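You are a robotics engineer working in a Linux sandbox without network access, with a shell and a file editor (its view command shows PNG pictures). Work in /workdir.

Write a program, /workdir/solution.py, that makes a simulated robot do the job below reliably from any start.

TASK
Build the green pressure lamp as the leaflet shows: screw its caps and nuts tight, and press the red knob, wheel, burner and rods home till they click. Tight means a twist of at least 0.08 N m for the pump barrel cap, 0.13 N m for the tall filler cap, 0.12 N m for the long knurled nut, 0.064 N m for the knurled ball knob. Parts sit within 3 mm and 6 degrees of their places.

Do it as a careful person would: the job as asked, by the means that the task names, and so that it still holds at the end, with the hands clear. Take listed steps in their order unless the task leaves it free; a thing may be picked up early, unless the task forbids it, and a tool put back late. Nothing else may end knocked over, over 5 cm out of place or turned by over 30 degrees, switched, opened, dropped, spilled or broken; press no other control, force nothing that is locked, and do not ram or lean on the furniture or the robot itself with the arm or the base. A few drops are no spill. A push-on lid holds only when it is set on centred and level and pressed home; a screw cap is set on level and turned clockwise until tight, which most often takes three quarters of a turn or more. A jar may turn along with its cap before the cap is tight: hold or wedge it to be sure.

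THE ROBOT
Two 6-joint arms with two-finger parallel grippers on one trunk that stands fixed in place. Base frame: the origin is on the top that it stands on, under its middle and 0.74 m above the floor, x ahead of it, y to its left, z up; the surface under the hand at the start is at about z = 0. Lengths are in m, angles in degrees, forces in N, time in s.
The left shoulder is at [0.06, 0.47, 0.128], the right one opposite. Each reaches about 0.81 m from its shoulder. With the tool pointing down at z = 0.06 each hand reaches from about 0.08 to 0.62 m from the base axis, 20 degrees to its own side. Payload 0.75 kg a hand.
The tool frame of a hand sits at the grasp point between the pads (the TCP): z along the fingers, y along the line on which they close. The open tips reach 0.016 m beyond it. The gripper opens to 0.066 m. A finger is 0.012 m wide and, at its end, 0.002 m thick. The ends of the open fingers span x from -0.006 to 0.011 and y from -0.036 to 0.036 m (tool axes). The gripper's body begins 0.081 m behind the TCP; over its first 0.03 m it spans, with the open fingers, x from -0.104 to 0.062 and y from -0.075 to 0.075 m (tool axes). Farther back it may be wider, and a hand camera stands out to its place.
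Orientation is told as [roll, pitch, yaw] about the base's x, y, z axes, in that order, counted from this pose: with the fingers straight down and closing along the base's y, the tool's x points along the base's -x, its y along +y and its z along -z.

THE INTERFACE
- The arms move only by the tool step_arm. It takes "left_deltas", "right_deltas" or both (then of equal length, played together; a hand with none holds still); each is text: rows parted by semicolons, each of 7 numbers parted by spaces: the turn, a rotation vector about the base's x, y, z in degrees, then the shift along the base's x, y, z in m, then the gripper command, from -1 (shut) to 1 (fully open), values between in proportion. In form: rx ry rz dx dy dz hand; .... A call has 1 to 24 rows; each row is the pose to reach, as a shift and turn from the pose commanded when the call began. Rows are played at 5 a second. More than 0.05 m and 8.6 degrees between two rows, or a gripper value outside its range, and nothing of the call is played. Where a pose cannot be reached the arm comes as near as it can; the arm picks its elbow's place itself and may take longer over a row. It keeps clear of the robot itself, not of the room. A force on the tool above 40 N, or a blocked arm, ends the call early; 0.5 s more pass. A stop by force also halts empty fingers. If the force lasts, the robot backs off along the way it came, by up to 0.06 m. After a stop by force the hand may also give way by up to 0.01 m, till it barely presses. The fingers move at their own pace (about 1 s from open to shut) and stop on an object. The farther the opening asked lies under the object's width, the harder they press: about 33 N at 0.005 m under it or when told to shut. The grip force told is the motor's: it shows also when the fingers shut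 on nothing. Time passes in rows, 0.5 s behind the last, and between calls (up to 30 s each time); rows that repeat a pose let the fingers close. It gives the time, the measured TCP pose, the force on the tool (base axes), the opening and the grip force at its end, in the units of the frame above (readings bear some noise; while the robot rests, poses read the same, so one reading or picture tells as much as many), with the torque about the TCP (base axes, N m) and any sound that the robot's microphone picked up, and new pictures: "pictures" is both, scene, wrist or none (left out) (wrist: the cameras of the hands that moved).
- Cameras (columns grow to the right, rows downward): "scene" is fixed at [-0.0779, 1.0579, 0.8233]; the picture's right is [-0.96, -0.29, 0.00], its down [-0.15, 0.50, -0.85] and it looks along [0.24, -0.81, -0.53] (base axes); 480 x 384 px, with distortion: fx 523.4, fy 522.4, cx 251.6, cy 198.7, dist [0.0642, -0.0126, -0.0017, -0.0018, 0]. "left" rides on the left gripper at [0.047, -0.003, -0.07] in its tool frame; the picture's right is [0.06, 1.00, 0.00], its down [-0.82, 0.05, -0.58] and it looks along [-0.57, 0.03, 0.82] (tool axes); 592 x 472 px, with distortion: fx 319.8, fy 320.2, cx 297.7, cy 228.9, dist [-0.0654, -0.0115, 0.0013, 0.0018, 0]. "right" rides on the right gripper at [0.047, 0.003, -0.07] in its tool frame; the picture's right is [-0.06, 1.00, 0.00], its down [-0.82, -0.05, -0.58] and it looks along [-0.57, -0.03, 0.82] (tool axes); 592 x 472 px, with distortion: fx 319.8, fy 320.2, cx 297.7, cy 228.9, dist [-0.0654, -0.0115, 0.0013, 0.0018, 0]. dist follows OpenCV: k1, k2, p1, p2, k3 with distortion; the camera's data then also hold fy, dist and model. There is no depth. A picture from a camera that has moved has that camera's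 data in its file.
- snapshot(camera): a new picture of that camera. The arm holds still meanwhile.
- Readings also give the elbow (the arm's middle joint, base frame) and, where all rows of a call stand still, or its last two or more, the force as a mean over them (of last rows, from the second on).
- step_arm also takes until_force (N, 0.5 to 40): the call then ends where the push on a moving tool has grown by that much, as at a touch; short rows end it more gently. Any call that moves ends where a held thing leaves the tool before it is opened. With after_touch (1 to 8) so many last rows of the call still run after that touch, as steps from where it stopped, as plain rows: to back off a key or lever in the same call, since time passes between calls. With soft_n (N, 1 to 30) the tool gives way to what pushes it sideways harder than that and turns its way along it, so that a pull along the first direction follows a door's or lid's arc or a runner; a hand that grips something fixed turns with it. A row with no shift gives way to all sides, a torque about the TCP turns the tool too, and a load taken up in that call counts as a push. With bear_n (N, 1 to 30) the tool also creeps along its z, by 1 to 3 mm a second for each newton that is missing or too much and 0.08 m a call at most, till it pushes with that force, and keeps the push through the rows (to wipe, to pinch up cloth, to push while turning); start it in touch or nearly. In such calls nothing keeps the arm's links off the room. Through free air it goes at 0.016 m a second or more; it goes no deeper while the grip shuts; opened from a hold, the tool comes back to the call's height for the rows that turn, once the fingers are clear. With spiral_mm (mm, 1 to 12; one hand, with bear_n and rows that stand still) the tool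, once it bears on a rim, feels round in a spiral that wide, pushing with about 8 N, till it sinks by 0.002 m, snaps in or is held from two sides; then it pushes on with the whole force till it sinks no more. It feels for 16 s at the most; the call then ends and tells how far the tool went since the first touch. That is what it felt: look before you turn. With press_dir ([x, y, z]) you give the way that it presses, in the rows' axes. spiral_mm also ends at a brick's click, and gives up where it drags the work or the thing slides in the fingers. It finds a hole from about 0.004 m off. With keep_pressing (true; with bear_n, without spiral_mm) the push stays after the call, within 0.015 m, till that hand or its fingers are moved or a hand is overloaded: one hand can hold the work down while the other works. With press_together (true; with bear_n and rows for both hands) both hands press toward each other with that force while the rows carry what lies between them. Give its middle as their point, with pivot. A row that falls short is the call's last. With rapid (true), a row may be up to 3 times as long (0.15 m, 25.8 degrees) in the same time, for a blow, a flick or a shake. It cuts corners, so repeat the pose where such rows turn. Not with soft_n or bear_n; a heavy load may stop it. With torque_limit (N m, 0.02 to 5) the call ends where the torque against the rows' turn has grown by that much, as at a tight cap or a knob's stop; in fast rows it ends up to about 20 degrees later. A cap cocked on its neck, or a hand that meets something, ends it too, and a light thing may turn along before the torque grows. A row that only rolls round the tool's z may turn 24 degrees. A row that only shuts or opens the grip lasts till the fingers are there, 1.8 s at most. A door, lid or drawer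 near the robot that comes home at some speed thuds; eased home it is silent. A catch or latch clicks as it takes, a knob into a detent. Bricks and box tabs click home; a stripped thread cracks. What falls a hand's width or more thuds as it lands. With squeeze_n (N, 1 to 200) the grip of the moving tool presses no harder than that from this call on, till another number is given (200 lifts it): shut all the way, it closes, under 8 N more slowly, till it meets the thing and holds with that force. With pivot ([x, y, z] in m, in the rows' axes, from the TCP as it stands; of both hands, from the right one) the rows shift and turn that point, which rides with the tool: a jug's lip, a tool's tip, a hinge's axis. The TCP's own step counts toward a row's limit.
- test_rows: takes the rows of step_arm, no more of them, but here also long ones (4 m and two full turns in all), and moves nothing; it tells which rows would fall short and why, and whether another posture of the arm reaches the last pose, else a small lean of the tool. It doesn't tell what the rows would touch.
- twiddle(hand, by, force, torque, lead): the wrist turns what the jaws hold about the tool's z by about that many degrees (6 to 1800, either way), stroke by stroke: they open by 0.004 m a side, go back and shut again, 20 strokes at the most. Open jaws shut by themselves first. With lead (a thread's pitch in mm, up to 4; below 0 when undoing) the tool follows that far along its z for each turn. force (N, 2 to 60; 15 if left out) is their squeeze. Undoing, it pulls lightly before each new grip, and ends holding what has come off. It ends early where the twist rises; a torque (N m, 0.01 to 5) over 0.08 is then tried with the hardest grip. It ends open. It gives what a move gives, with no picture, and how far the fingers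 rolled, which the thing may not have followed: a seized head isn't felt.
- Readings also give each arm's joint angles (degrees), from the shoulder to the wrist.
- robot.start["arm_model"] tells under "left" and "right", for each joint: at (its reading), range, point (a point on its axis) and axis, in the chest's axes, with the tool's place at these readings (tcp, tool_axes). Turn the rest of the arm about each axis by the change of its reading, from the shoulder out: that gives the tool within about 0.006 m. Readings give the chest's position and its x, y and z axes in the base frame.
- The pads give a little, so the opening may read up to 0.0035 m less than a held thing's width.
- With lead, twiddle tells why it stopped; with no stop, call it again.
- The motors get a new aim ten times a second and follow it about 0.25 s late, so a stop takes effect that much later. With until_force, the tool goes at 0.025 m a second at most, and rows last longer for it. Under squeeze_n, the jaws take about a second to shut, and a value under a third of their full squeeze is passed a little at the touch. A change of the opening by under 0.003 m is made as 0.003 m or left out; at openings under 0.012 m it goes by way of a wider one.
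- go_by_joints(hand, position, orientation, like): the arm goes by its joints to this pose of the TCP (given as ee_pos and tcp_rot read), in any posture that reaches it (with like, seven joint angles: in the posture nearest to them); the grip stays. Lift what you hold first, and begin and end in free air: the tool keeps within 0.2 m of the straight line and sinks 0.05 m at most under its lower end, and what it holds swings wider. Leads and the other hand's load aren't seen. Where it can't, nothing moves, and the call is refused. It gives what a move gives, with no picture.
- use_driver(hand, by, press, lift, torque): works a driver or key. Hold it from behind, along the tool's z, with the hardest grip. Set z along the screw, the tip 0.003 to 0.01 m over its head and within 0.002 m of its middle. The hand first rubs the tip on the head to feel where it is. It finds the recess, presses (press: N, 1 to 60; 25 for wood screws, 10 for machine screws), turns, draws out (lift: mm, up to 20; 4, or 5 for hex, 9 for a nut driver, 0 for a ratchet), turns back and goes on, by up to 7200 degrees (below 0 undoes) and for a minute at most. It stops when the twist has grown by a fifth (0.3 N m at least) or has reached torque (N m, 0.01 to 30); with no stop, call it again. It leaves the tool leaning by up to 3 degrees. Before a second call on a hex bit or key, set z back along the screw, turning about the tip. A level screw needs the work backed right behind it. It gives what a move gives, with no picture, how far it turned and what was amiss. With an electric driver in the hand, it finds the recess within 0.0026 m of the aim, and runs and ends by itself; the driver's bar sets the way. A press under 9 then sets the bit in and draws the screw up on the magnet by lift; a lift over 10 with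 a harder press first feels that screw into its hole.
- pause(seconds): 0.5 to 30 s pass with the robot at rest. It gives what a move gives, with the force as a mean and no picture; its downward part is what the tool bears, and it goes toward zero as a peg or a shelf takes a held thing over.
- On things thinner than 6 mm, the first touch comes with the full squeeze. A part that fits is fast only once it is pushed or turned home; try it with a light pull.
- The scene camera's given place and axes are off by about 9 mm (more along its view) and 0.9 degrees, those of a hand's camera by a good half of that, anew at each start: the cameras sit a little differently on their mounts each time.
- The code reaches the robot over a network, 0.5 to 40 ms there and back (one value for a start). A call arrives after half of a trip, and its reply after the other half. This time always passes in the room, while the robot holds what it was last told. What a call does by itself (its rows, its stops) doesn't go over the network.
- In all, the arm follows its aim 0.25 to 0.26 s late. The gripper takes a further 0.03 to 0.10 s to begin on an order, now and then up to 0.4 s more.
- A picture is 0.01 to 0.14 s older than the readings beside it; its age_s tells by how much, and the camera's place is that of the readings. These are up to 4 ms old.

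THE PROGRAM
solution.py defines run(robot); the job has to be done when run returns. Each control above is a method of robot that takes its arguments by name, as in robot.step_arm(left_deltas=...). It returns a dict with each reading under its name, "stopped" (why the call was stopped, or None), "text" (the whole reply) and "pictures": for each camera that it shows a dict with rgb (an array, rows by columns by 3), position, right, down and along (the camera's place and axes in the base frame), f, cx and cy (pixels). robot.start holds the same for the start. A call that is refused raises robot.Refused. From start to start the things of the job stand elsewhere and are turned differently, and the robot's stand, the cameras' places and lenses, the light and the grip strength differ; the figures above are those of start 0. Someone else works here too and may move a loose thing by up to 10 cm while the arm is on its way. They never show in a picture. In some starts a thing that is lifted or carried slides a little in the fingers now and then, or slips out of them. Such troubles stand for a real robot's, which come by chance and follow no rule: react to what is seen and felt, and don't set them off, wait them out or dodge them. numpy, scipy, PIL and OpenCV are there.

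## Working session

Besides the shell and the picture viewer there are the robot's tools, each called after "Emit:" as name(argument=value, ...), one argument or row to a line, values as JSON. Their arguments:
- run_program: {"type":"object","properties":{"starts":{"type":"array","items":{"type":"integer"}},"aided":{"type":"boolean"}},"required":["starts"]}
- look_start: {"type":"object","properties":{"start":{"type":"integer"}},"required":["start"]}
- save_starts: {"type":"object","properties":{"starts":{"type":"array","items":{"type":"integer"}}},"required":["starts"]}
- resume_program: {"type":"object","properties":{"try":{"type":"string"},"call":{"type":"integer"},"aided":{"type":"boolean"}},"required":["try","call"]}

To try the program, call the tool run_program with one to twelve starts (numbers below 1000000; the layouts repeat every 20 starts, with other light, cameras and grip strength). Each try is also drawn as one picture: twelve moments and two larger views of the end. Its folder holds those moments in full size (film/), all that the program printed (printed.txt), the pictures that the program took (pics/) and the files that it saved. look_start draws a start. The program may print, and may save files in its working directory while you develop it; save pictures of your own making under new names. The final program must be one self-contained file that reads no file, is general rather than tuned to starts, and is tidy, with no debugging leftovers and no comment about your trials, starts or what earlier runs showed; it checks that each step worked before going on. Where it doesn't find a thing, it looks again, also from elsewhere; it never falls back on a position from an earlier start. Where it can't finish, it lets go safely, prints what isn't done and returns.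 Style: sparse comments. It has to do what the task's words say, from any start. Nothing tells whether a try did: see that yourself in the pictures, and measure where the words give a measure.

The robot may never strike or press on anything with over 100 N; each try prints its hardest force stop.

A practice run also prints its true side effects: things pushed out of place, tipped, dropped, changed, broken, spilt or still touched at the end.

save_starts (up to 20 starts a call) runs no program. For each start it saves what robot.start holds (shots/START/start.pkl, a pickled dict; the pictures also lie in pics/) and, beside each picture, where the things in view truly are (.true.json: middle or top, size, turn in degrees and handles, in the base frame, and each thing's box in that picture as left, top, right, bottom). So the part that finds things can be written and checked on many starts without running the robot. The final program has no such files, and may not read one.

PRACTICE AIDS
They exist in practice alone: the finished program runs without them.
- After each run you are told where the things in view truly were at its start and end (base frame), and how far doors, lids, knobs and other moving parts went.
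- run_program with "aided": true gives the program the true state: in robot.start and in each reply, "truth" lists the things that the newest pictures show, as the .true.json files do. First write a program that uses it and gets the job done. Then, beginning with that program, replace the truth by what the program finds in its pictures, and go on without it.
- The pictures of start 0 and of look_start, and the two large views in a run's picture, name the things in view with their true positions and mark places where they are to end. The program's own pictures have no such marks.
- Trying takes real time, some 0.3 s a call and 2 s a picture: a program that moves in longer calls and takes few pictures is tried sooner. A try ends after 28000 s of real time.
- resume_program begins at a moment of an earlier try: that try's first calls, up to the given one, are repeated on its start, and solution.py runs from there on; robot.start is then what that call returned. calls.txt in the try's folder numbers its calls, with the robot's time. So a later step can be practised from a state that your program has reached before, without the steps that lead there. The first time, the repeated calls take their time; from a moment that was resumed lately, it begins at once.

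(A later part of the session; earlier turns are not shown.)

```bash
cd /workdir/runs; for s in 20 22 27; do echo == $s; grep -v -E '  fit|creep|watch' 012_start$s/out.txt | cut -c1-190 | grep -v -E 'press (3|6|9) ' | head -150 | awk '/turn|stroke|STEP|Trouble|Error|NUT|>>|SURVEY|down|press/' ; done | head -230
```

```text
== 20
28/36 SURVEY collar:1 globe:1 hood:1 burner:2 pump cap:0 knob:1 strainer:0 wheel:0 filler cap:0 nut:MISSING ball:(-162.8 -195.4 -0.2|-0.7 -0.5 0.0)
28/36 STEP plunger
28/36   plan plunger right cost 1.7 = 0.3 + 1.4 lean -10 turn 345>285 wall 0 [ 53.22  17.83  89.91   7.29  67.12 127.89]
69/84    down (0.1 -57.2 41.1|-0.0 0.9 -60.1) short 7.0 [-1.3  1.1 11.9]
77/88 STEP pump cap
77/88   plan pump cap right cost 1.4 = 0.5 + 0.9 lean 0 turn 15>315 wall 0 [ 56.69  22.27  82.87  -1.21  75.77 104.25]
133/134    down (0.0 -58.0 84.6|1.4 0.5 -59.7) short 5.2 [-6.5 -9.6  9.3]
141/138   stroke plan left cost 12.4 lean 20 turn 0 angle 45 [-67.3   40.98  53.56   3.12  64.48 -10.77]
141/138   stroke plan right cost 2.0 lean 0 turn 150 angle 180 [ 56.94  22.29  82.9   -1.14  75.27 -30.88]
156/156      turn True q6 -0.4 [  0.01 -59.02  88.97] [-2.9 -5.2  0.9] Mz 0.05 Mtool -0.05 [-0.06 -0.55 -0.18 -0.03 -0.33  0.48] op 27.7 []
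157/157      turn True q6 29.8 [  0.12 -58.4   88.78] [0.5 1.2 2.7] Mz 0.00 Mtool -0.02 [-0.04 -0.56 -0.18 -0.07 -0.15  0.36] op 27.5 []
158/159      turn True q6 59.7 [ -0.27 -57.97  88.56] [0.4 1.4 2.7] Mz -0.01 Mtool -0.01 [-0.05 -0.58 -0.19 -0.15 -0.13  0.37] op 27.5 []
159/160      turn True q6 89.7 [ -0.41 -57.54  88.32] [-0.7 -2.8 -0.4] Mz 0.03 Mtool -0.03 [-0.07 -0.62 -0.16 -0.19 -0.15  0.36] op 27.5 []
160/161      turn True q6 119.7 [ -0.31 -57.45  87.81] [ 1.   2.  -0.1] Mz 0.01 Mtool -0.01 [-0.11 -0.65 -0.22 -0.09 -0.09  0.4 ] op 26.8 []
161/163      turn True q6 149.8 [  0.15 -57.39  87.31] [-0.1 -1.2 -0.6] Mz 0.04 Mtool -0.06 [-0.11 -0.69 -0.26 -0.03 -0.01  0.28] op 26.8 []
165/164    stroke 0 (0.5 -58.4 71.6|-1.0 -2.0 -59.3) tank (1.6 -1.7 12.1|0.0 0.2 0.9)
171/174      turn True q6 -1.7 [  2.73 -59.59  92.27] [-2.8 -3.2 -0.8] Mz 0.05 Mtool -0.06 [-0.1  -1.18 -0.57 -0.07 -0.05  0.36] op 27.7 []
172/176      turn True q6 28.0 [  2.95 -59.3   92.39] [-2.7 -2.8  0.5] Mz 0.05 Mtool -0.05 [ 0.   -1.18 -0.54 -0.23  0.01  0.61] op 27.7 []
173/177      turn True q6 57.9 [  3.17 -58.94  92.48] [-3.6 -3.4  1.4] Mz 0.02 Mtool -0.02 [ 0.01 -1.21 -0.48 -0.19 -0.01  0.73] op 27.7 []
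174/178      turn True q6 88.0 [  3.27 -58.73  92.55] [-4.  -7.2 -0.3] Mz 0.05 Mtool -0.04 [-0.05 -1.2  -0.47 -0.04 -0.03  0.62] op 27.7 []
175/180      turn True q6 118.1 [  3.55 -58.43  92.56] [-0.1 -2.  -1. ] Mz 0.06 Mtool -0.07 [-0.04 -1.2  -0.46 -0.07  0.    0.6 ] op 27.7 []
176/181      turn True q6 147.9 [  3.96 -58.14  92.55] [-1.2 -2.4 -0.2] Mz 0.06 Mtool -0.07 [ 0.   -1.21 -0.45 -0.15  0.07  0.71] op 27.7 []
180/183    stroke 1 (0.4 -58.5 70.9|-0.4 -2.1 -59.2) tank (2.1 -1.4 12.1|0.0 0.2 1.6)
184/191      turn True q6 -3.6 [  3.96 -59.28  92.81] [ 1.2 -0.4 -0.1] Mz 0.01 Mtool -0.02 [ 0.04 -1.12 -0.34 -0.08  0.01  0.61] op 27.7 []
185/192      turn True q6 27.0 [  3.79 -59.08  92.73] [1.7 1.3 0.2] Mz -0.02 Mtool 0.01 [ 0.05 -1.12 -0.35 -0.12  0.05 -0.04] op 27.7 []
186/194      turn True q6 56.4 [  3.69 -58.95  92.7 ] [-0.6 -1.4  0.8] Mz 0.04 Mtool -0.04 [ 0.04 -1.12 -0.36 -0.07  0.02  0.62] op 27.7 []
187/195      turn True q6 86.4 [  3.85 -58.8   92.59] [2.4 3.7 0.5] Mz 0.04 Mtool -0.06 [ 0.04 -1.13 -0.36 -0.04  0.02  0.6 ] op 27.7 []
188/196      turn True q6 116.3 [  3.94 -58.71  92.49] [0.8 0.5 0.4] Mz 0.03 Mtool -0.04 [ 0.04 -1.13 -0.38 -0.03  0.01  0.66] op 27.7 []
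189/198      turn True q6 146.2 [  4.13 -58.55  92.47] [-0.7 -0.6  0.6] Mz 0.07 Mtool -0.08 [ 0.05 -1.15 -0.35 -0.08 -0.01  0.8 ] op 27.7 []
193/200    stroke 2 (0.4 -58.4 70.2|0.1 -2.0 -59.1) tank (2.2 -1.2 12.1|0.0 0.2 1.7)
197/208      turn True q6 -3.4 [  3.64 -59.71  89.65] [2.2 1.7 2.7] Mz 0.03 Mtool -0.04 [ 0.03 -1.08  0.04 -0.12 -0.22  0.65] op 27.7 []
198/209      turn True q6 27.1 [  3.51 -59.53  89.43] [2.5 3.3 3.5] Mz 0.02 Mtool -0.03 [ 0.02 -1.06 -0.03 -0.07 -0.12  0.17] op 27.7 []
199/211      turn True q6 56.9 [  3.54 -59.42  89.36] [2.7 2.8 1.8] Mz 0.04 Mtool -0.04 [ 0.01 -1.06 -0.06 -0.   -0.1   0.34] op 27.7 []
200/212      turn True q6 86.6 [  3.47 -59.29  89.24] [2.8 2.5 1. ] Mz 0.03 Mtool -0.03 [ 0.01 -1.04 -0.11 -0.01 -0.08  0.62] op 27.7 []
201/213      turn True q6 116.6 [  3.65 -59.18  89.02] [ 1.1  1.7 -0.3] Mz 0.04 Mtool -0.04 [ 0.05 -1.04 -0.15 -0.1  -0.04  0.67] op 27.7 []
202/215      turn True q6 146.6 [  3.81 -59.09  88.93] [-2.  -1.1 -0.1] Mz 0.05 Mtool -0.06 [ 0.05 -1.04 -0.16 -0.1  -0.03  0.64] op 27.7 []
206/216    stroke 3 (0.4 -58.4 69.4|0.3 -1.9 -59.1) tank (2.3 -1.6 12.1|0.0 0.2 1.4)
212/226      turn True q6 -3.1 [  4.08 -59.73  89.14] [-0.2 -2.5 -0.8] Mz 0.03 Mtool -0.05 [ 0.07 -1.13 -0.34 -0.01 -0.26  0.53] op 27.7 []
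213/228      turn True q6 26.7 [  3.95 -59.05  89.14] [ 0.4 -0.6  0.3] Mz 0.01 Mtool -0.02 [ 0.08 -1.14 -0.31 -0.09 -0.16  0.78] op 27.7 []
214/229      turn True q6 56.9 [  3.9  -58.66  89.13] [1.4 1.6 0.4] Mz 0.07 Mtool -0.08 [ 0.11 -1.12 -0.35 -0.17 -0.09  0.52] op 27.7 []
215/230      turn True q6 86.9 [  3.74 -58.33  88.93] [ 0.4  0.9 -0.3] Mz 0.03 Mtool -0.04 [ 0.1  -1.14 -0.34 -0.21 -0.1   0.62] op 27.7 []
216/232      turn True q6 116.8 [  4.   -58.13  88.93] [0.7 1.8 0.7] Mz 0.00 Mtool -0.02 [ 0.11 -1.14 -0.34 -0.2  -0.09  0.64] op 27.7 []
217/233      turn True q6 146.6 [  4.24 -58.17  89.  ] [ 1.1  0.5 -0.2] Mz 0.07 Mtool -0.09 [ 0.1  -1.14 -0.34 -0.17 -0.12  0.85] op 27.7 []
221/235    stroke 4 (0.5 -58.4 68.7|0.5 -2.0 -59.1) tank (2.4 -1.1 12.1|0.0 0.1 1.7)
227/244      turn True q6 -2.8 [  3.59 -58.9   88.95] [ 0.1 -0.8 -0.2] Mz 0.02 Mtool -0.03 [ 0.04 -1.1  -0.43 -0.06  0.06  0.7 ] op 27.7 []
228/246      turn True q6 27.5 [  3.6  -59.03  88.93] [1.3 1.1 0.1] Mz 0.02 Mtool -0.03 [ 0.11 -1.1  -0.43 -0.13  0.02  0.39] op 27.7 []
229/247      turn True q6 57.1 [  3.62 -59.07  88.63] [1.9 0.3 0.6] Mz -0.01 Mtool 0.00 [ 0.14 -1.11 -0.47 -0.13  0.02  0.78] op 27.7 []
230/248      turn True q6 87.1 [  3.59 -58.82  88.53] [-1.5 -3.6  0.4] Mz 0.01 Mtool -0.01 [ 0.13 -1.11 -0.48 -0.12  0.03  0.76] op 27.7 []
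231/250      turn True q6 117.3 [  3.41 -58.84  88.42] [ 0.4 -0.6 -0.1] Mz -0.02 Mtool 0.01 [ 0.15 -1.13 -0.47 -0.22 -0.08  0.59] op 27.7 []
232/251      turn True q6 147.1 [  3.45 -58.39  88.61] [0.3 0.1 0.3] Mz 0.05 Mtool -0.07 [ 0.07 -1.13 -0.44 -0.14 -0.08  0.77] op 27.7 []
236/253    stroke 5 (0.5 -58.3 67.9|0.7 -1.8 -59.1) tank (1.8 -0.6 12.1|0.0 0.1 1.6)
240/261      turn True q6 -4.1 [  3.93 -58.67  89.26] [-0.7 -1.9  0.3] Mz 0.11 Mtool -0.13 [ 0.05 -1.12 -0.25 -0.1  -0.35  1.05] op 27.7 []
241/263      turn True q6 25.4 [ -0.86 -55.39  89.3 ] [-5.  -3.2  0.2] Mz 0.32 Mtool -0.32 [-0.43 -1.13 -0.22 -0.58 -0.36  1.56] op 27.7 []
242/264      turn True q6 54.9 [ -8.68 -53.55  89.27] [-8.2 -1.7  9. ] Mz 0.42 Mtool -0.43 [-1.14 -1.12 -0.28 -1.07 -1.06  2.07] op 26.6 []
243/265      turn True q6 85.7 [ -8.82 -53.    89.57] [-8.8 -1.1  4.6] Mz 0.24 Mtool -0.25 [-1.17 -1.06 -0.3  -1.1  -0.99  1.24] op 10.4 []
244/267    >> step_arm stopped in row 2 (right hand): the held thing left the tool; the commanded pose is now the measured one stopped in row 2 (right hand): the held thing left the tool; th
244/267      turn False q6 100.7 [ -4.74 -53.03  89.53] [-1.7 -3.2 -0.2] Mz -0.01 Mtool 0.02 [ 0.02  0.02 -0.03 -0.03  0.04  0.06] op 0.0 []
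245/268      turn True q6 130.0 [ -4.79 -51.58  89.55] [-0.5  1.6 -0.9] Mz 0.04 Mtool -0.04 [-0.24  0.01 -0.01  0.29  0.28  0.75] op 0.0 []
249/270    stroke 6 (4.5 -61.5 68.9|2.3 -1.1 -59.1) tank (2.9 -1.3 12.1|0.0 0.1 2.6)
253/281    >> step_arm stopped in row 5 (right hand): the force on the tool passed its limit at 46 N (the readings are from after the stop); the commanded pose is now the measured one stops 
    if STEP[n].how == 'screw': tighten_exp(world, STEP[n], mode); checkpoint(world, n + ' tight')
    raise Trouble(f'the {arm.side} arm was stopped')
<run_path>.Trouble: the right arm was stopped
== 22
28/35 SURVEY collar:1 globe:1 hood:1 burner:2 pump cap:0 knob:1 strainer:0 wheel:0 filler cap:1 nut:1 ball:(-143.9 -283.5 -0.2|-3.1 -0.2 -0.1)
30/49 NUT 30 (-180.9 -160.4 9.7|-11.1 91.2 10.8) [-115.91  -98.11  -41.41]
32/54 NUT 32 (-182.5 -160.9 9.9|-9.4 89.1 8.4) [-111.8   -26.68  125.39]
32/54 STEP strainer
32/54   plan strainer right cost 3.1 = 0.5 + 2.6 lean 20 turn 90>60 wall 0 [59.08 33.14 66.43 -0.14 59.52  0.34]
69/92    down (0.4 58.4 81.5|-0.1 -0.8 -30.4) short 8.6 [2.  2.7 9.6]
77/96 STEP filler cap
77/96   plan filler cap right cost 2.1 = 0.6 + 1.5 lean 20 turn 300>75 wall 0 [ 57.22  33.79  64.85   6.16  61.62 -18.31]
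131/143    down (0.3 58.3 86.1|0.2 -4.3 134.2) short 5.7 [5.2 7.8 8.8]
139/148   stroke plan left cost 3.3 lean 0 turn 210 angle 180 [-56.08  39.93  52.58   0.75  88.58 -42.41]
139/148   stroke plan right cost 9.2 lean 20 turn 330 angle 45 [ 53.61  39.07  55.66  16.15  73.06 -52.21]
152/165      turn True q6 -12.5 [-0.19 58.5  97.12] [ 4.  -8.3  9.4] Mz 0.04 Mtool -0.05 [ 0.1  -0.34 -0.51 -0.19  0.07  0.57] op 29.9 []
153/166      turn True q6 17.6 [ 0.29 58.68 96.97] [-4.3  4.7 -0.2] Mz 0.02 Mtool -0.04 [ 0.05 -0.28 -0.64 -0.14  0.22  0.46] op 29.9 []
154/168      turn True q6 47.7 [ 0.84 58.86 96.86] [-4.6  5.3  0.4] Mz 0.00 Mtool -0.02 [ 0.06 -0.42 -0.4  -0.25 -0.01  0.37] op 30.3 []
155/169      turn True q6 77.6 [ 1.04 58.74 96.42] [-3.4  5.1  2.2] Mz 0.04 Mtool -0.05 [ 0.05 -0.48 -0.38 -0.22 -0.02  0.46] op 29.9 []
156/170      turn True q6 107.5 [ 1.16 58.51 96.32] [-2.1  3.1  2.3] Mz 0.02 Mtool -0.03 [ 0.03 -0.49 -0.38 -0.17 -0.02  0.58] op 29.9 []
157/172      turn True q6 137.7 [ 1.25 58.14 96.38] [-3.9  5.5  0.3] Mz 0.03 Mtool -0.04 [ 0.02 -0.54 -0.28 -0.14 -0.08  0.37] op 29.9 []
161/174    stroke 0 (-0.8 58.0 73.0|0.9 1.0 134.5) tank (-0.7 0.2 12.2|-0.1 0.1 -1.0)
167/184      turn True q6 -12.2 [ 0.14 58.34 95.94] [-0.6  1.6 -0.1] Mz 0.05 Mtool -0.07 [-0.12 -1.42 -0.56 -0.15  0.22  0.38] op 29.9 []
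168/185      turn True q6 17.9 [ 0.29 59.31 96.22] [-2.5  4.2  1. ] Mz 0.02 Mtool -0.03 [-0.06 -1.44 -0.48 -0.44 -0.07  0.32] op 29.9 []
169/186      turn True q6 47.7 [ 0.31 58.35 96.83] [ 4.9 -5.5 -0.1] Mz 0.03 Mtool -0.04 [-0.03 -1.39 -0.44 -0.3   0.06  0.51] op 29.9 []
170/188      turn True q6 77.5 [ 0.46 57.98 97.1 ] [-5.7  9.6  0.2] Mz 0.01 Mtool -0.02 [-0.02 -1.42 -0.34 -0.28  0.01  0.72] op 29.9 []
171/189      turn True q6 107.6 [-0.13 57.71 97.05] [ 0.4 -0.4 -1.1] Mz 0.04 Mtool -0.04 [-0.02 -1.46 -0.28 -0.11 -0.15  0.6 ] op 29.9 []
172/190      turn True q6 138.2 [-0.07 57.82 97.52] [-5.6  9.  -0.2] Mz 0.05 Mtool -0.06 [-0.03 -1.48 -0.15 -0.16 -0.35  0.03] op 29.9 []
176/192    stroke 1 (-0.9 58.0 71.9|0.6 1.1 134.5) tank (-2.6 0.6 12.2|-0.1 0.1 -1.8)
182/202      turn True q6 -11.1 [-1.12 59.96 92.78] [ 4.3 -6.6  3.4] Mz 0.06 Mtool -0.07 [-0.01 -1.28 -0.29 -0.09  0.2   0.53] op 29.9 []
183/203      turn True q6 18.7 [-0.87 60.32 92.37] [ 0.4 -0.5 -0.1] Mz 0.02 Mtool -0.04 [ 0.01 -1.31 -0.31 -0.18  0.18  0.71] op 29.9 []
184/205      turn True q6 48.9 [-0.2  60.33 92.34] [ 3.1 -7.6  2.2] Mz 0.00 Mtool -0.02 [ 0.02 -1.28 -0.37 -0.3   0.3   0.58] op 29.9 []
185/206      turn True q6 78.9 [-0.   60.18 92.54] [ 1.8 -2.3  1.1] Mz 0.04 Mtool -0.05 [-0.01 -1.31 -0.28 -0.23  0.21  0.57] op 29.9 []
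186/207      turn True q6 109.1 [-0.15 59.8  91.84] [ 5.7 -9.4  3.1] Mz 0.04 Mtool -0.04 [-0.04 -1.3  -0.43 -0.07  0.35  0.38] op 29.9 []
187/209      turn True q6 139.1 [-0.21 59.18 91.55] [ 5.6 -9.4  3.4] Mz 0.07 Mtool -0.07 [-0.04 -1.34 -0.4  -0.01  0.4   0.37] op 29.9 []
191/211    stroke 2 (-0.7 57.9 71.4|-0.2 0.9 134.6) tank (-1.8 1.5 12.2|-0.1 0.1 -0.8)
197/221      turn True q6 -12.7 [-0.98 60.6  95.39] [ 2.  -2.6 -0.4] Mz 0.03 Mtool -0.03 [-0.05 -2.66 -0.01 -0.13 -0.21  0.39] op 29.9 []
198/222      turn True q6 17.4 [-0.84 60.82 95.39] [ 1.8 -3.3 -0.2] Mz 0.01 Mtool -0.01 [-0.06 -2.65 -0.03 -0.09 -0.22  0.33] op 29.9 []
199/223      turn True q6 47.2 [-0.66 60.88 95.37] [-0.9  0.9 -1.6] Mz 0.04 Mtool -0.04 [-0.06 -2.59 -0.13 -0.1  -0.15  0.54] op 29.9 []
200/225      turn True q6 77.3 [-0.6  61.08 95.57] [-0.8  0.6 -0.9] Mz 0.04 Mtool -0.04 [-0.05 -2.57 -0.14 -0.13 -0.24  0.39] op 29.9 []
201/226      turn True q6 107.2 [ 0.18 60.63 94.85] [ 5.9 -8.2  0.3] Mz 0.02 Mtool -0.02 [-0.07 -2.53 -0.34 -0.19  0.13  0.49] op 29.9 []
202/228      turn True q6 137.3 [-0.48 60.54 95.05] [ 4.2 -6.1 -0.4] Mz 0.03 Mtool -0.03 [-0.06 -2.54 -0.3  -0.11 -0.06  0.39] op 29.9 []
206/229    stroke 3 (-0.6 58.0 70.6|-0.6 0.5 134.7) tank (-0.8 1.8 12.2|-0.0 0.1 -0.4)
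209/237      turn True q6 -13.0 [-0.41 60.56 96.75] [ 4.4 -4.2  0. ] Mz 0.04 Mtool -0.03 [ 0.   -1.35 -0.29 -0.15 -0.02  0.8 ] op 29.9 []
210/238      turn True q6 17.3 [-0.39 60.61 96.54] [ 2.5 -3.2  0.1] Mz 0.02 Mtool -0.02 [ 0.02 -1.37 -0.29 -0.16 -0.03  0.51] op 29.9 []
211/240      turn True q6 47.1 [-0.35 60.6  96.35] [ 1.6 -2.   0.1] Mz 0.01 Mtool -0.00 [ 0.01 -1.35 -0.36 -0.08  0.01  0.7 ] op 29.9 []
212/241      turn True q6 77.2 [-0.23 60.58 96.24] [-0.2 -0.6 -0.6] Mz -0.01 Mtool 0.01 [ 0.02 -1.35 -0.37 -0.09 -0.01  0.61] op 29.9 []
213/242      turn True q6 107.5 [-0.4  60.65 96.24] [-3.5  5.1  0. ] Mz 0.05 Mtool -0.05 [ 0.03 -1.38 -0.33 -0.09 -0.17  0.31] op 29.9 []
214/244      turn True q6 137.4 [-0.09 60.1  96.14] [-3.7  4.6 -0.2] Mz 0.03 Mtool -0.03 [ 0.03 -1.39 -0.32 -0.12 -0.06  0.41] op 29.9 []
218/245    stroke 4 (2.4 58.5 70.2|-1.2 -2.7 134.7) tank (-3.0 0.3 12.2|-0.0 0.1 -0.9)
224/255      turn True q6 -13.7 [ 0.31 56.58 97.79] [-5.9  7.6  0. ] Mz 0.00 Mtool -0.02 [-0.11 -1.4  -0.52  0.1  -0.02  0.32] op 29.9 []
225/257      turn True q6 16.4 [ 0.01 56.48 98.02] [-4.4  7.5 -0.2] Mz 0.03 Mtool -0.04 [-0.13 -1.42 -0.44  0.3  -0.13  0.22] op 29.9 []
226/258      turn True q6 46.1 [ 0.81 56.1  98.11] [ 0.2  0.3 -0.7] Mz 0.04 Mtool -0.04 [-0.14 -1.38 -0.49  0.26  0.09  0.49] op 29.9 []
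227/259      turn True q6 76.0 [ 0.85 56.06 98.02] [-0.5  1.9 -0.1] Mz 0.04 Mtool -0.04 [-0.09 -1.38 -0.52  0.17  0.06  0.63] op 29.9 []
228/261      turn True q6 106.1 [ 1.21 55.92 98.04] [-2.9  4.2 -0.6] Mz -0.02 Mtool -0.01 [-0.12 -1.37 -0.53  0.18  0.09  0.5 ] op 29.9 []
229/262      turn True q6 136.3 [ 1.69 55.56 98.12] [-0.9  3.   0.4] Mz 0.05 Mtool -0.07 [-0.16 -1.37 -0.51  0.18  0.17  0.31] op 29.9 []
233/264    stroke 5 (2.4 58.6 69.4|-1.5 -3.5 134.7) tank (-2.4 -1.9 12.3|-0.0 0.1 -2.2)
239/274      turn True q6 -13.3 [ 1.07 57.83 90.04] [2.8 0.4 2.2] Mz 0.33 Mtool -0.33 [-0.26 -0.67 -0.19  0.15 -0.11  1.28] op 28.9 []
240/276      turn True q6 16.4 [ 6.69 62.55 90.2 ] [-0.9  8.3  2.1] Mz 0.31 Mtool -0.31 [-0.71 -0.68 -0.18 -0.63 -0.34  1.62] op 26.9 []
241/277      turn True q6 46.6 [15.94 69.48 90.16] [ 8.4  3.7 11.3] Mz 0.34 Mtool -0.31 [-1.61 -0.69 -0.19 -1.42 -0.46  1.36] op 19.4 []
242/279    >> step_arm stopped in row 4 (left hand): the held thing left the tool; the commanded pose is now the measured one stopped in row 4 (left hand): the held thing left the tool; the 
242/279      turn False q6 77.7 [21.46 72.21 91.3 ] [ 0.8 -1.6  0.4] Mz 0.01 Mtool -0.01 [ 0.01  0.07 -0.12 -0.02  0.11 -0.01] op 0.0 []
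243/281      turn True q6 107.6 [22.24 73.5  91.72] [-3.9  8.9 -2.1] Mz 0.01 Mtool -0.02 [-0.33  0.06  0.01  0.46 -0.23  0.08] op 0.0 []
244/282      turn True q6 137.9 [20.64 72.28 96.8 ] [-5.8  7.2 -1.4] Mz 0.01 Mtool -0.02 [-0.44 -0.06  1.23  1.27 -1.57 -0.22] op 0.0 []
248/284    stroke 6 (2.4 58.7 69.1|-1.0 -3.5 134.8) tank (-3.5 -2.0 12.3|-0.0 0.1 -3.3)
251/294    >> step_arm stopped in row 5 (left hand): the force on the tool passed its limit at 49 N (the readings are from after the stop); the commanded pose is now the measured one stops s
    if STEP[n].how == 'screw': tighten_exp(world, STEP[n], mode); checkpoint(world, n + ' tight')
    raise Trouble(f'the {arm.side} arm was stopped')
<run_path>.Trouble: the left arm was stopped
== 27
28/36 SURVEY collar:1 globe:1 hood:1 burner:1 pump cap:0 knob:0 strainer:0 wheel:0 filler cap:0 nut:MISSING ball:MISSING
28/36 STEP plunger
28/36   plan plunger right cost 1.6 = 0.3 + 1.3 lean 0 turn 0>315 wall 0 [52.1  14.29 94.55  0.67 71.97 95.03]
72/90    down (0.8 -57.7 40.0|0.2 -0.9 -45.2) short 5.9 [-1.  -1.5 11.9]
80/94 STEP pump cap
80/94   plan pump cap right cost 1.4 = 0.7 + 0.7 lean -10 turn 285>285 wall 0 [ 48.03  10.62 100.93  10.11  63.91 116.99]
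140/142    down (1.2 -57.5 84.3|-0.4 1.3 -0.9) short 4.8 [-1.1 -2.6  9.1]
148/146   stroke plan left cost inf lean -170 turn 0 angle 0 [nan nan nan nan nan nan]
148/146   stroke plan right cost 1.9 lean 0 turn 90 angle 180 [ 51.79  15.02  94.1    2.25  72.1  -40.67]
162/168      turn True q6 140.7 [  1.22 -57.29  90.33] [2.2 2.3 5.3] Mz 0.07 Mtool -0.08 [-0.04 -0.4  -0.2   0.02  0.04  0.48] op 27.8 []
166/170    stroke 0 (-0.1 -58.5 71.6|-1.7 0.6 -0.9) tank (0.4 1.4 12.2|-0.1 0.2 -0.0)
169/182      turn True q6 140.8 [  1.71 -56.62  91.03] [1.8 1.3 0.7] Mz 0.03 Mtool -0.04 [ 0.09 -0.91 -0.37 -0.05 -0.19  0.49] op 27.8 []
173/184    stroke 1 (0.0 -58.6 70.9|-1.1 0.3 -0.9) tank (0.8 2.0 12.2|-0.1 0.1 0.3)
178/197      turn True q6 139.9 [  1.92 -55.79  91.97] [ 0.8  2.5 -0.3] Mz 0.01 Mtool -0.02 [-0.05 -0.9  -0.31 -0.04 -0.11  0.48] op 27.8 []
182/198    stroke 2 (-0.1 -58.5 70.0|-0.7 0.3 -0.9) tank (0.7 2.2 12.2|-0.1 0.1 0.7)
187/212      turn True q6 139.8 [  1.76 -55.69  88.65] [ 0.5 -0.7 -0.5] Mz 0.03 Mtool -0.03 [-0.01 -0.91 -0.2  -0.1  -0.24  0.5 ] op 27.8 []
191/214    stroke 3 (-0.0 -58.4 69.3|-0.5 0.2 -0.9) tank (0.7 2.1 12.2|-0.1 0.1 0.5)
197/227      turn True q6 138.9 [  1.2  -57.14  89.46] [-1.7 -1.  -0.3] Mz 0.02 Mtool -0.03 [-0.13 -0.93 -0.3   0.03 -0.12  0.54] op 27.4 []
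201/229    stroke 4 (0.1 -58.5 68.3|-0.2 -0.1 -0.9) tank (0.7 -1.0 12.2|-0.1 0.1 0.1)
207/243    >> step_arm stopped in row 22 (right hand): the torque grew by the amount asked; the commanded pose is now the measured one stopped in row 22 (right hand): the torque grew by the 
207/243      turn False q6 125.5 [  0.04 -58.65  86.28] [ 0.  -1.   0.2] Mz -0.16 Mtool 0.16 [ 0.02  0.04 -0.06 -0.03  0.09  0.04] op 27.1 []
211/245    stroke 5 (0.1 -58.3 67.7|0.0 -0.0 -0.9) tank (-0.2 -2.1 12.2|-0.1 0.1 0.6)
217/255    >> step_arm stopped in row 3 (right hand): the torque grew by the amount asked; the commanded pose is now the measured one stopped in row 3 (right hand): the torque grew by the am
217/255      turn False q6 -36.6 [  0.43 -59.71  87.54] [-1.1  0.  -0.5] Mz -0.18 Mtool 0.18 [-0.03  0.01 -0.01  0.06  0.   -0.07] op 27.8 []
221/257    stroke 6 (-0.1 -58.2 67.9|-0.6 -0.2 -1.0) tank (3.0 -1.3 12.2|-0.1 0.1 -2.0)
227/262    >> step_arm stopped in row 3 (right hand): the torque grew by the amount asked; the commanded pose is now the measured one stopped in row 3 (right hand): the torque grew by the am
227/262      turn False q6 -28.6 [ -3.51 -59.46  90.45] [-2.6 -2.1 -0.1] Mz -0.14 Mtool 0.14 [ 0.01 -0.03  0.04 -0.02 -0.06  0.05] op 27.6 []
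231/264    stroke 7 (-1.0 -58.3 68.2|-1.1 -0.6 -0.9) tank (3.5 0.4 12.2|-0.1 0.2 -4.6)
234/266 STEP knob
234/266   plan knob right cost 0.9 = 0.5 + 0.5 lean -10 turn 345>285 wall 0 [ 48.25   9.   100.13   9.51  65.67 121.9 ]
275/302    down (-1.4 -56.2 98.0|2.7 0.7 -65.4) short 3.7 [-1.3  3.6  8.5]
282/306    >> step_arm None heard: snap
282/306      press 12 (-2.0 -57.0 97.2|2.5 0.9 -65.3) [ 1.9  3.3 15. ] [-0.03  1.07  0.46 -0.56  0.08  0.04] ['heard: snap']
```

```bash
cd /workdir/runs; for s in 24 28 21; do echo == $s; grep -v -E '  fit|creep|watch' 012_start$s/out.txt | cut -c1-200 | awk '/turn |stroke|STEP|Trouble|Error|NUT|>>|SURVEY|down|snap|plan|gate|False/' | grep -v ' plan .* left cost.*xx' ; done | head -190
```

```text
== 24
28/35 SURVEY collar:1 globe:1 hood:1 burner:1 pump cap:1 knob:0 strainer:1 wheel:1 filler cap:1 nut:0 ball:(-160.8 -128.5 -0.1|0.1 -0.7 0.0)
30/52 NUT 30 (-127.8 -44.9 23.7|-44.0 88.9 39.4) [ -95.48  -14.06 -110.17]
32/57 NUT 32 (-127.9 -45.8 23.7|-43.8 86.4 41.1) [-131.1  -136.64   23.58]
32/57 STEP strainer
32/57   plan strainer right cost 3.2 = 0.6 + 2.6 lean -10 turn 240>285 wall 0 [ 51.42  32.21  65.88  13.2   74.1  124.57]
    say('STEP', n); build_in(world, STEP[n]); checkpoint(world, n)
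    move(step, part, plan)
    take(arm, step, part, plan.grasp)
    raise Trouble(f'the {part.name} is not where it was')
<run_path>.Trouble: the strainer is not where it was
== 28
28/35 SURVEY collar:0 globe:1 hood:1 burner:1 pump cap:0 knob:0 strainer:1 wheel:1 filler cap:0 nut:1 ball:(-177.8 -238.4 0.1|-0.6 -0.4 -0.0)
28/35 STEP collar
28/35   plan collar left cost 2.0 = 0.6 + 1.3 lean 20 turn 240>315 wall 1 [-61.9   26.22  75.23   6.92  59.02 -13.96]
28/35   plan collar right cost 2.8 = 1.7 + 1.0 lean 30 turn 75>90 wall 0 [ 48.93  19.68  88.03  25.24  51.66 -59.91]
60/78    gate 0 (1.0 -0.5 138.6|-0.4 0.8 74.8) off [ 0.71 -0.34  0.42]
80/92    gate 1 (-0.1 -0.1 106.5|-1.7 0.0 75.3) off [-0.28  0.1   2.33]
89/100    down (1.3 -1.5 76.0|-0.7 -0.2 75.8) short 5.8 [ 2.1 -0.8 10.5]
97/104 STEP plate
97/104   plan plate left cost 1.8 = 0.7 + 1.1 lean -20 turn 75>75 wall 1 [ -62.56   23.06   76.9   -14.25   65.15 -128.12]
97/104   plan plate right cost 5.9 = 3.8 + 2.1 lean 40 turn 75>75 wall 1 [ 62.38   5.78 108.83  18.07  27.39 -32.31]
129/134    gate 0 (0.0 -0.2 139.5|-0.3 -0.3 -0.1) off [-0.23  0.26  1.35]
142/145    down (0.7 -1.4 121.8|0.0 -0.1 0.4) short 5.7 [-4.6  4.6  8.1]
150/150 STEP baffle
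150/150   plan baffle left cost 3.8 = 1.3 + 2.5 lean 20 turn 330>330 wall 0 [-68.13  30.44  64.04  13.23  69.73 -35.97]
180/179    gate 0 (0.9 0.1 139.2|-0.2 -0.8 -0.0) off [0.75 0.58 1.05]
194/190    down (0.5 -0.5 125.5|-3.0 -1.0 -0.3) short 6.3 [ 2.7 -7.4 11.6]
202/194 STEP generator
202/194   plan generator right cost 1.3 = 0.5 + 0.9 lean 20 turn 135>90 wall 0 [ 58.33  14.28  79.44  11.75  69.68 -41.11]
234/226    gate 0 (-26.9 -1.0 139.9|0.3 0.4 -45.2) off [-0.13 -0.43  1.61]
246/235    down (-26.9 0.1 128.4|2.8 -0.3 -45.4) short 6.1 [ 4.5  8.2 12. ]
254/239 STEP burner
254/239   plan burner left cost 8.6 = 6.2 + 2.4 lean 50 turn 300>300 wall 0 [-65.18   8.29  90.22   7.78  31.38  -4.87]
254/239   plan burner right cost 1.7 = 0.6 + 1.1 lean 20 turn 75>75 wall 0 [ 57.52  16.02  67.76   6.72  77.43 -24.95]
286/270    gate 0 (-0.1 -1.0 138.6|0.3 0.7 0.2) off [-0.45 -0.26  3.27]
296/278    down (0.0 0.2 127.2|1.3 0.2 0.1) short 5.9 [ 5.7  9.5 10.6]
304/282    >> step_arm None heard: snap
304/282      press 15 (1.0 -3.0 125.7|0.4 -0.4 0.3) [ 4.7  9.8 21.9] [-0.08  1.34  1.12 -0.93  1.13  0.02] ['heard: snap']
312/286 STEP rod 1
312/286   plan rod 1 left cost 4.4 = 1.8 + 2.6 lean 50 turn 255>255 wall 0 [-49.46  32.25  60.32 -45.25  61.82  73.12]
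344/323    gate 0 (43.5 -42.4 134.9|-0.5 0.5 0.3) off [ 0.27  0.63 -0.11]
357/333    down (44.1 -42.8 124.7|-1.0 -1.4 2.0) short 3.6 [ 7.9 -7.   9.5]
372/341 STEP rod 2
372/341   plan rod 2 left cost 6.2 = 0.7 + 5.4 lean -20 turn 75>135 wall 0 [-72.8   34.82  44.74   9.79  82.49 156.13]
406/384    gate 0 (-39.8 -43.8 136.6|0.4 -0.2 61.5) off [-0.4   0.87  1.47]
420/395    down (-39.9 -44.9 124.4|-0.9 -0.5 61.7) short 3.1 [  3.5 -11.2  12.1]
440/406 STEP rod 3
440/406   plan rod 3 left cost 2.2 = 0.8 + 1.4 lean 20 turn 240>300 wall 0 [-57.58  23.28  63.2   -0.52  73.04   7.18]
472/440    gate 0 (42.0 42.7 134.2|0.5 0.7 60.1) off [ 0.11  0.96 -0.77]
483/448    down (42.4 41.4 123.5|-0.5 -0.3 60.6) short 2.3 [ 7.1 -6.4 21.1]
502/460 STEP rod 4
502/460   plan rod 4 left cost 1.9 = 0.8 + 1.1 lean -20 turn 15>75 wall 0 [ -59.79   17.61   72.26  -14.37   75.92 -127.39]
532/489    gate 0 (-40.8 42.2 135.8|-0.3 -0.5 59.3) off [0.32 0.27 0.54]
541/496    down (-42.1 41.7 124.2|-1.4 -0.6 59.7) short 2.8 [ 4.1 -7.   8.8]
559/506 STEP globe
559/506   plan globe right cost 3.9 = 1.4 + 2.5 lean 40 turn 90>30 wall 0 [ 63.77   1.82  97.14 -27.09  50.04  39.18]
590/541    gate 0 (0.3 -0.3 283.2|-0.2 -0.4 -60.1) off [0.   0.87 0.7 ]
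614/561    gate 1 (1.0 -1.7 229.2|1.1 -0.2 -60.0) off [ 0.05 -0.58  1.92]
641/587    gate 2 (0.9 -0.3 130.1|1.0 -0.4 -60.8) off [ 0.23  0.75 -0.7 ]
650/594    down (1.6 -0.6 126.8|2.8 0.3 -60.6) short 8.1 [ 3.8  3.8 11.2]
658/599 STEP ring
658/599   plan ring left cost 4.3 = 1.4 + 2.8 lean -40 turn 255>75 wall 1 [ -56.72   12.82   80.13  -32.61   61.64 -117.76]
691/636    gate 0 (-0.3 -1.1 283.2|-0.7 -0.3 180.0) off [-0.69 -0.09  0.69]
717/657    gate 1 (0.1 -1.1 225.5|0.6 -0.8 -179.8) off [-0.25  0.2   1.72]
    say('STEP', n); build_in(world, STEP[n]); checkpoint(world, n)
    move(step, part, plan)
    raise Trouble(f'the {part.name} does not go on')
<run_path>.Trouble: the ring does not go on
== 21
28/35 SURVEY collar:1 globe:1 hood:1 burner:1 pump cap:0 knob:1 strainer:0 wheel:0 filler cap:0 nut:2 ball:(-115.5 -55.2 12.5|1.7 -1.6 -0.0)
28/35 STEP collar
28/35   plan collar left cost 2.3 = 0.9 + 1.4 lean 30 turn 240>300 wall 1 [-55.62  27.36  76.27  -0.44  45.53   4.78]
28/35   plan collar right cost 2.9 = 1.8 + 1.1 lean 30 turn 60>60 wall 0 [ 48.68  18.25  90.39   9.78  42.33 -14.98]
61/78    gate 0 (1.0 -0.2 140.1|-0.3 0.4 59.5) off [0.68 0.07 1.98]
84/94    gate 1 (-0.3 0.3 103.1|-1.6 -0.2 59.8) off [-0.56  0.59 -0.98]
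93/102    down (1.5 -1.8 76.0|-0.7 -0.3 60.4) short 5.9 [ 3.6 -3.8 12.4]
101/106 STEP plate
101/106   plan plate left cost 1.9 = 0.7 + 1.3 lean -20 turn 75>75 wall 1 [ -58.49   28.67   68.02  -12.51   69.16 -130.97]
133/136    gate 0 (-0.2 -0.1 137.7|-0.0 -0.4 -0.2) off [-0.38  0.19 -0.41]
144/145    down (0.1 -0.7 122.5|-0.7 -0.9 -0.1) short 6.4 [-5.5  8.   8.2]
152/149 STEP baffle
152/149   plan baffle left cost 4.1 = 1.1 + 3.0 lean 20 turn 330>330 wall 0 [-64.21  35.79  54.96  14.29  71.69 -37.11]
184/179    gate 0 (-0.1 -0.9 139.4|-0.4 -0.2 -0.2) off [-0.17 -0.33  1.34]
196/189    down (0.5 -0.6 125.3|-2.1 -0.5 -0.8) short 6.2 [ 3.8 -8.2 10.6]
204/193 STEP generator
204/193   plan generator right cost 1.4 = 0.5 + 0.9 lean 20 turn 105>75 wall 0 [ 54.79  18.46  73.3    8.95  69.77 -20.58]
235/223    gate 0 (-27.4 -0.1 138.8|0.5 -0.1 -30.5) off [-0.62 -0.07  0.68]
244/230    down (-26.6 0.3 128.6|1.9 -1.0 -30.9) short 6.4 [4.2 5.7 9.2]
252/234 STEP burner
252/234   plan burner right cost 2.0 = 0.8 + 1.2 lean 30 turn 75>75 wall 0 [ 50.51  15.34  71.59  14.57  66.02 -25.86]
282/262    gate 0 (0.1 0.3 137.0|-0.5 1.2 0.1) off [-0.07  0.52  1.8 ]
293/271    down (0.4 0.5 127.8|-2.1 1.4 -0.2) short 6.7 [-0.3 -0.8 10.7]
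299/274    >> step_arm None heard: snap
299/274      press 9 (-0.4 -2.8 126.1|-2.5 1.3 -0.1) [-0.5  0.1 17. ] [-0.15  1.04  0.68 -0.76  0.65 -0.13] ['heard: snap']
307/278 STEP rod 1
307/278   plan rod 1 left cost 6.2 = 2.8 + 3.4 lean -60 turn 285>75 wall 0 [ -44.41   38.81   55.72  -55.7    62.2  -103.1 ]
338/314    gate 0 (43.3 -42.0 136.8|0.6 -0.1 149.4) off [1.12 0.66 1.7 ]
350/323    down (42.4 -43.5 123.7|1.1 0.0 147.6) short 2.6 [-0.6  1.5 10.2]
360/330    >> step_arm stopped in row 2 (left hand): the held thing left the tool; the commanded pose is now the measured one stopped in row 2 (left hand): the held thing left the tool; the commanded 
362/330    observe rod 1 False (60.4 -3.2 74.7|-5.9 -21.6 144.2) local (-58.4 0.2 42.6|76.2 99.1 44.5)
367/332    observe rod 1 False (61.1 -4.3 77.5|-6.3 -21.4 144.2) local (61.7 -3.1 65.4|-6.2 -21.7 145.7)
367/332 STEP rod 2
367/332   plan rod 2 left cost 3.6 = 1.3 + 2.3 lean 40 turn 255>315 wall 0 [-71.04  23.9   69.43  22.07  49.98 -33.14]
401/371    gate 0 (-42.7 -40.5 136.0|0.0 0.6 58.8) off [0.06 0.77 0.63]
418/383    down (-43.3 -41.0 124.8|-2.9 0.3 58.0) short 3.6 [ 2.  -8.2 11.5]
428/390    >> step_arm stopped in row 1 (left hand): the held thing left the tool; the commanded pose is now the measured one stopped in row 1 (left hand): the held thing left the tool; the commanded 
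431/390    observe rod 2 False (-74.1 -17.1 76.7|6.9 4.7 59.1) local (46.7 0.2 64.1|-119.3 -92.1 42.3)
436/393    observe rod 2 False (-73.7 -17.3 77.6|6.7 4.7 59.2) local (-73.5 -18.7 65.3|6.7 4.6 60.1)
436/393 STEP rod 3
436/393   plan rod 3 left cost 2.3 = 0.9 + 1.4 lean 30 turn 240>300 wall 0 [-53.13  22.48  67.66  -1.92  59.16   7.37]
467/425    gate 0 (43.6 39.6 136.3|-0.8 0.5 58.5) off [ 0.35 -1.3   1.18]
479/434    down (43.6 41.7 124.0|-1.6 0.3 58.4) short 3.0 [ 5.1 -5.4  8.3]
497/445 STEP rod 4
497/445   plan rod 4 left cost 2.0 = 0.7 + 1.2 lean 20 turn 210>285 wall 0 [-60.18  20.    68.7   -2.36  71.16  13.38]
530/475    gate 0 (-42.1 42.0 136.9|-0.0 0.3 75.6) off [-0.34 -0.02  1.55]
543/484    down (-41.8 41.7 124.0|-1.5 1.1 75.9) short 2.9 [ 2.5 -5.4 10.3]
559/493 STEP globe
559/493   plan globe right cost 4.4 = 1.4 + 3.0 lean 40 turn 75>30 wall 0 [ 56.81   6.82  91.02 -21.25  48.16  37.15]
591/528    gate 0 (0.3 0.9 283.6|-0.3 0.5 -45.1) off [-0.43 -0.33  0.98]
613/546    gate 1 (0.2 0.8 228.2|0.7 -0.2 -43.3) off [-0.38  0.78  0.8 ]
640/572    gate 2 (1.2 0.2 132.5|0.7 -0.2 -43.7) off [0.91 0.18 1.54]
650/580    down (1.2 0.3 127.1|2.4 -0.6 -43.6) short 8.5 [4.3 5.1 9.1]
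658/586 STEP ring
658/586   plan ring left cost 4.8 = 1.2 + 3.6 lean -40 turn 240>150 wall 0 [-63.66  15.86  76.06  28.04  54.84 136.35]
692/623    gate 0 (0.6 0.8 282.1|-0.5 -0.0 -89.3) off [-0.19 -0.52 -0.54]
713/640    gate 1 (2.6 -1.0 225.5|0.1 -0.5 -88.8) off [1.66 0.02 1.63]
723/647    down (0.9 -0.8 222.4|-0.2 -3.1 -89.1) short 7.3 [ 2.2 -5.9 10.1]
731/651 STEP hood
731/651   plan hood right cost 2.7 = 1.1 + 1.6 lean 40 turn 285>60 wall 0 [53.28  7.88 81.14  7.29 51.62 -8.52]
762/688    gate 0 (0.9 1.1 284.1|-0.6 0.4 135.3) off [-0.21  0.1   1.46]
787/706    gate 1 (2.4 0.3 237.2|0.3 -0.4 136.3) off [ 1.32 -1.02  0.5 ]
792/711    down (2.5 1.9 220.5|-0.0 -2.0 136.7) short 11.4 [4.2 5.6 9.2]
800/716 STEP ball
800/716   plan ball right cost 3.2 = 1.6 + 1.6 lean 40 turn 105>75 wall 0 [ 48.55  10.09  72.94  20.8   61.67 -29.86]
832/751    gate 0 (1.6 0.5 284.3|-0.1 -0.4 -30.1) off [ 0.75 -0.31  1.64]
841/758    down (0.8 0.8 277.5|1.6 -1.0 -30.5) short 9.4 [ 7.8  8.4 11.7]
849/762   stroke plan left cost 8.8 lean 50 turn 0 angle 60 [-70.    18.67  64.8   35.14  58.12 -47.19]
849/762   stroke plan right cost 7.4 lean 50 turn 135 angle 90 [ 38.78  16.56  68.74  49.1   74.16 -68.76]
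865/779      turn True q6 64.7 [  0.96   1.28 289.17] [-5.  -8.9  0. ] Mz 0.14 Mtool -0.12 [-0.01 -0.34 -1.31 -0.03  0.66 -0.25] op 24.0 []
869/781    stroke 0 (0.3 0.1 265.5|0.1 0.2 -31.9) tank (0.2 0.6 12.1|-0.0 0.1 0.4)
874/794      turn True q6 65.0 [  1.42   2.24 288.89] [-5.1 -9.8  0.9] Mz 0.13 Mtool -0.06 [ 0.14 -0.73 -0.6  -0.34  0.08  0.05] op 24.0 []
878/795    stroke 1 (0.5 0.4 265.3|0.1 0.2 -31.9) tank (-0.5 1.0 12.1|-0.0 0.1 -0.0)
884/809      turn True q6 65.5 [  0.12   1.93 287.18] [ -4.9 -10.3  -0.3] Mz 0.12 Mtool -0.02 [-0.02 -0.54 -1.12  0.26  0.28 -0.79] op 23.8 []
888/812    stroke 2 (0.8 0.5 265.0|0.2 0.0 -31.9) tank (-0.4 1.1 12.1|-0.0 0.1 -0.5)
892/824      turn True q6 65.7 [  1.44   1.98 287.57] [-4.8 -9.2  0.3] Mz 0.11 Mtool -0.02 [ 0.13 -0.51 -1.   -0.19  0.17 -0.17] op 23.8 []
896/825    stroke 3 (0.9 0.7 264.8|0.3 -0.1 -31.9) tank (-0.5 1.0 12.1|-0.0 0.1 -0.8)
902/840      turn True q6 66.0 [  1.47   2.39 287.52] [-4.2 -8.1 -0.2] Mz 0.15 Mtool -0.05 [ 0.1  -0.52 -1.01 -0.14  0.2  -0.21] op 23.8 []
906/842    stroke 4 (0.6 0.6 264.6|0.5 -0.2 -31.9) tank (-0.1 1.5 12.1|-0.0 0.1 -0.5)
912/855      turn True q6 65.2 [  1.38   2.87 287.03] [ -5.4 -10.6   0. ] Mz 0.16 Mtool -0.07 [ 0.16 -0.45 -1.16 -0.03  0.35 -0.24] op 23.5 []
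916/856    stroke 5 (0.6 0.6 264.3|0.6 -0.4 -31.9) tank (-0.2 2.0 12.1|-0.0 0.1 -0.4)
922/871      turn True q6 66.2 [  1.55   3.69 287.75] [-3.1 -9.7  0.7] Mz 0.14 Mtool -0.04 [ 0.02 -0.49 -1.14  0.21  0.3  -0.61] op 23.5 []
926/873    stroke 6 (0.7 0.5 264.1|0.5 -0.5 -31.9) tank (-0.6 2.9 12.1|-0.0 0.1 -0.9)
932/886      turn True q6 65.1 [  1.4    4.48 287.51] [ -5.  -10.3  -0.4] Mz 0.10 Mtool -0.02 [ 0.12 -0.48 -1.07 -0.04  0.41 -0.11] op 23.5 []
936/888    stroke 7 (1.1 0.9 263.7|0.3 -0.3 -31.9) tank (-1.5 2.5 12.1|-0.0 0.1 -1.9)
942/902      turn True q6 66.3 [ -0.11   3.97 286.94] [-4.9 -9.1 -0.1] Mz 0.09 Mtool -0.02 [ 0.09 -0.57 -0.97 -0.18  0.22 -0.09] op 23.5 []
946/904    stroke 8 (1.3 1.1 263.4|0.4 -0.3 -31.9) tank (-1.1 2.6 12.1|-0.0 0.1 -2.3)
```

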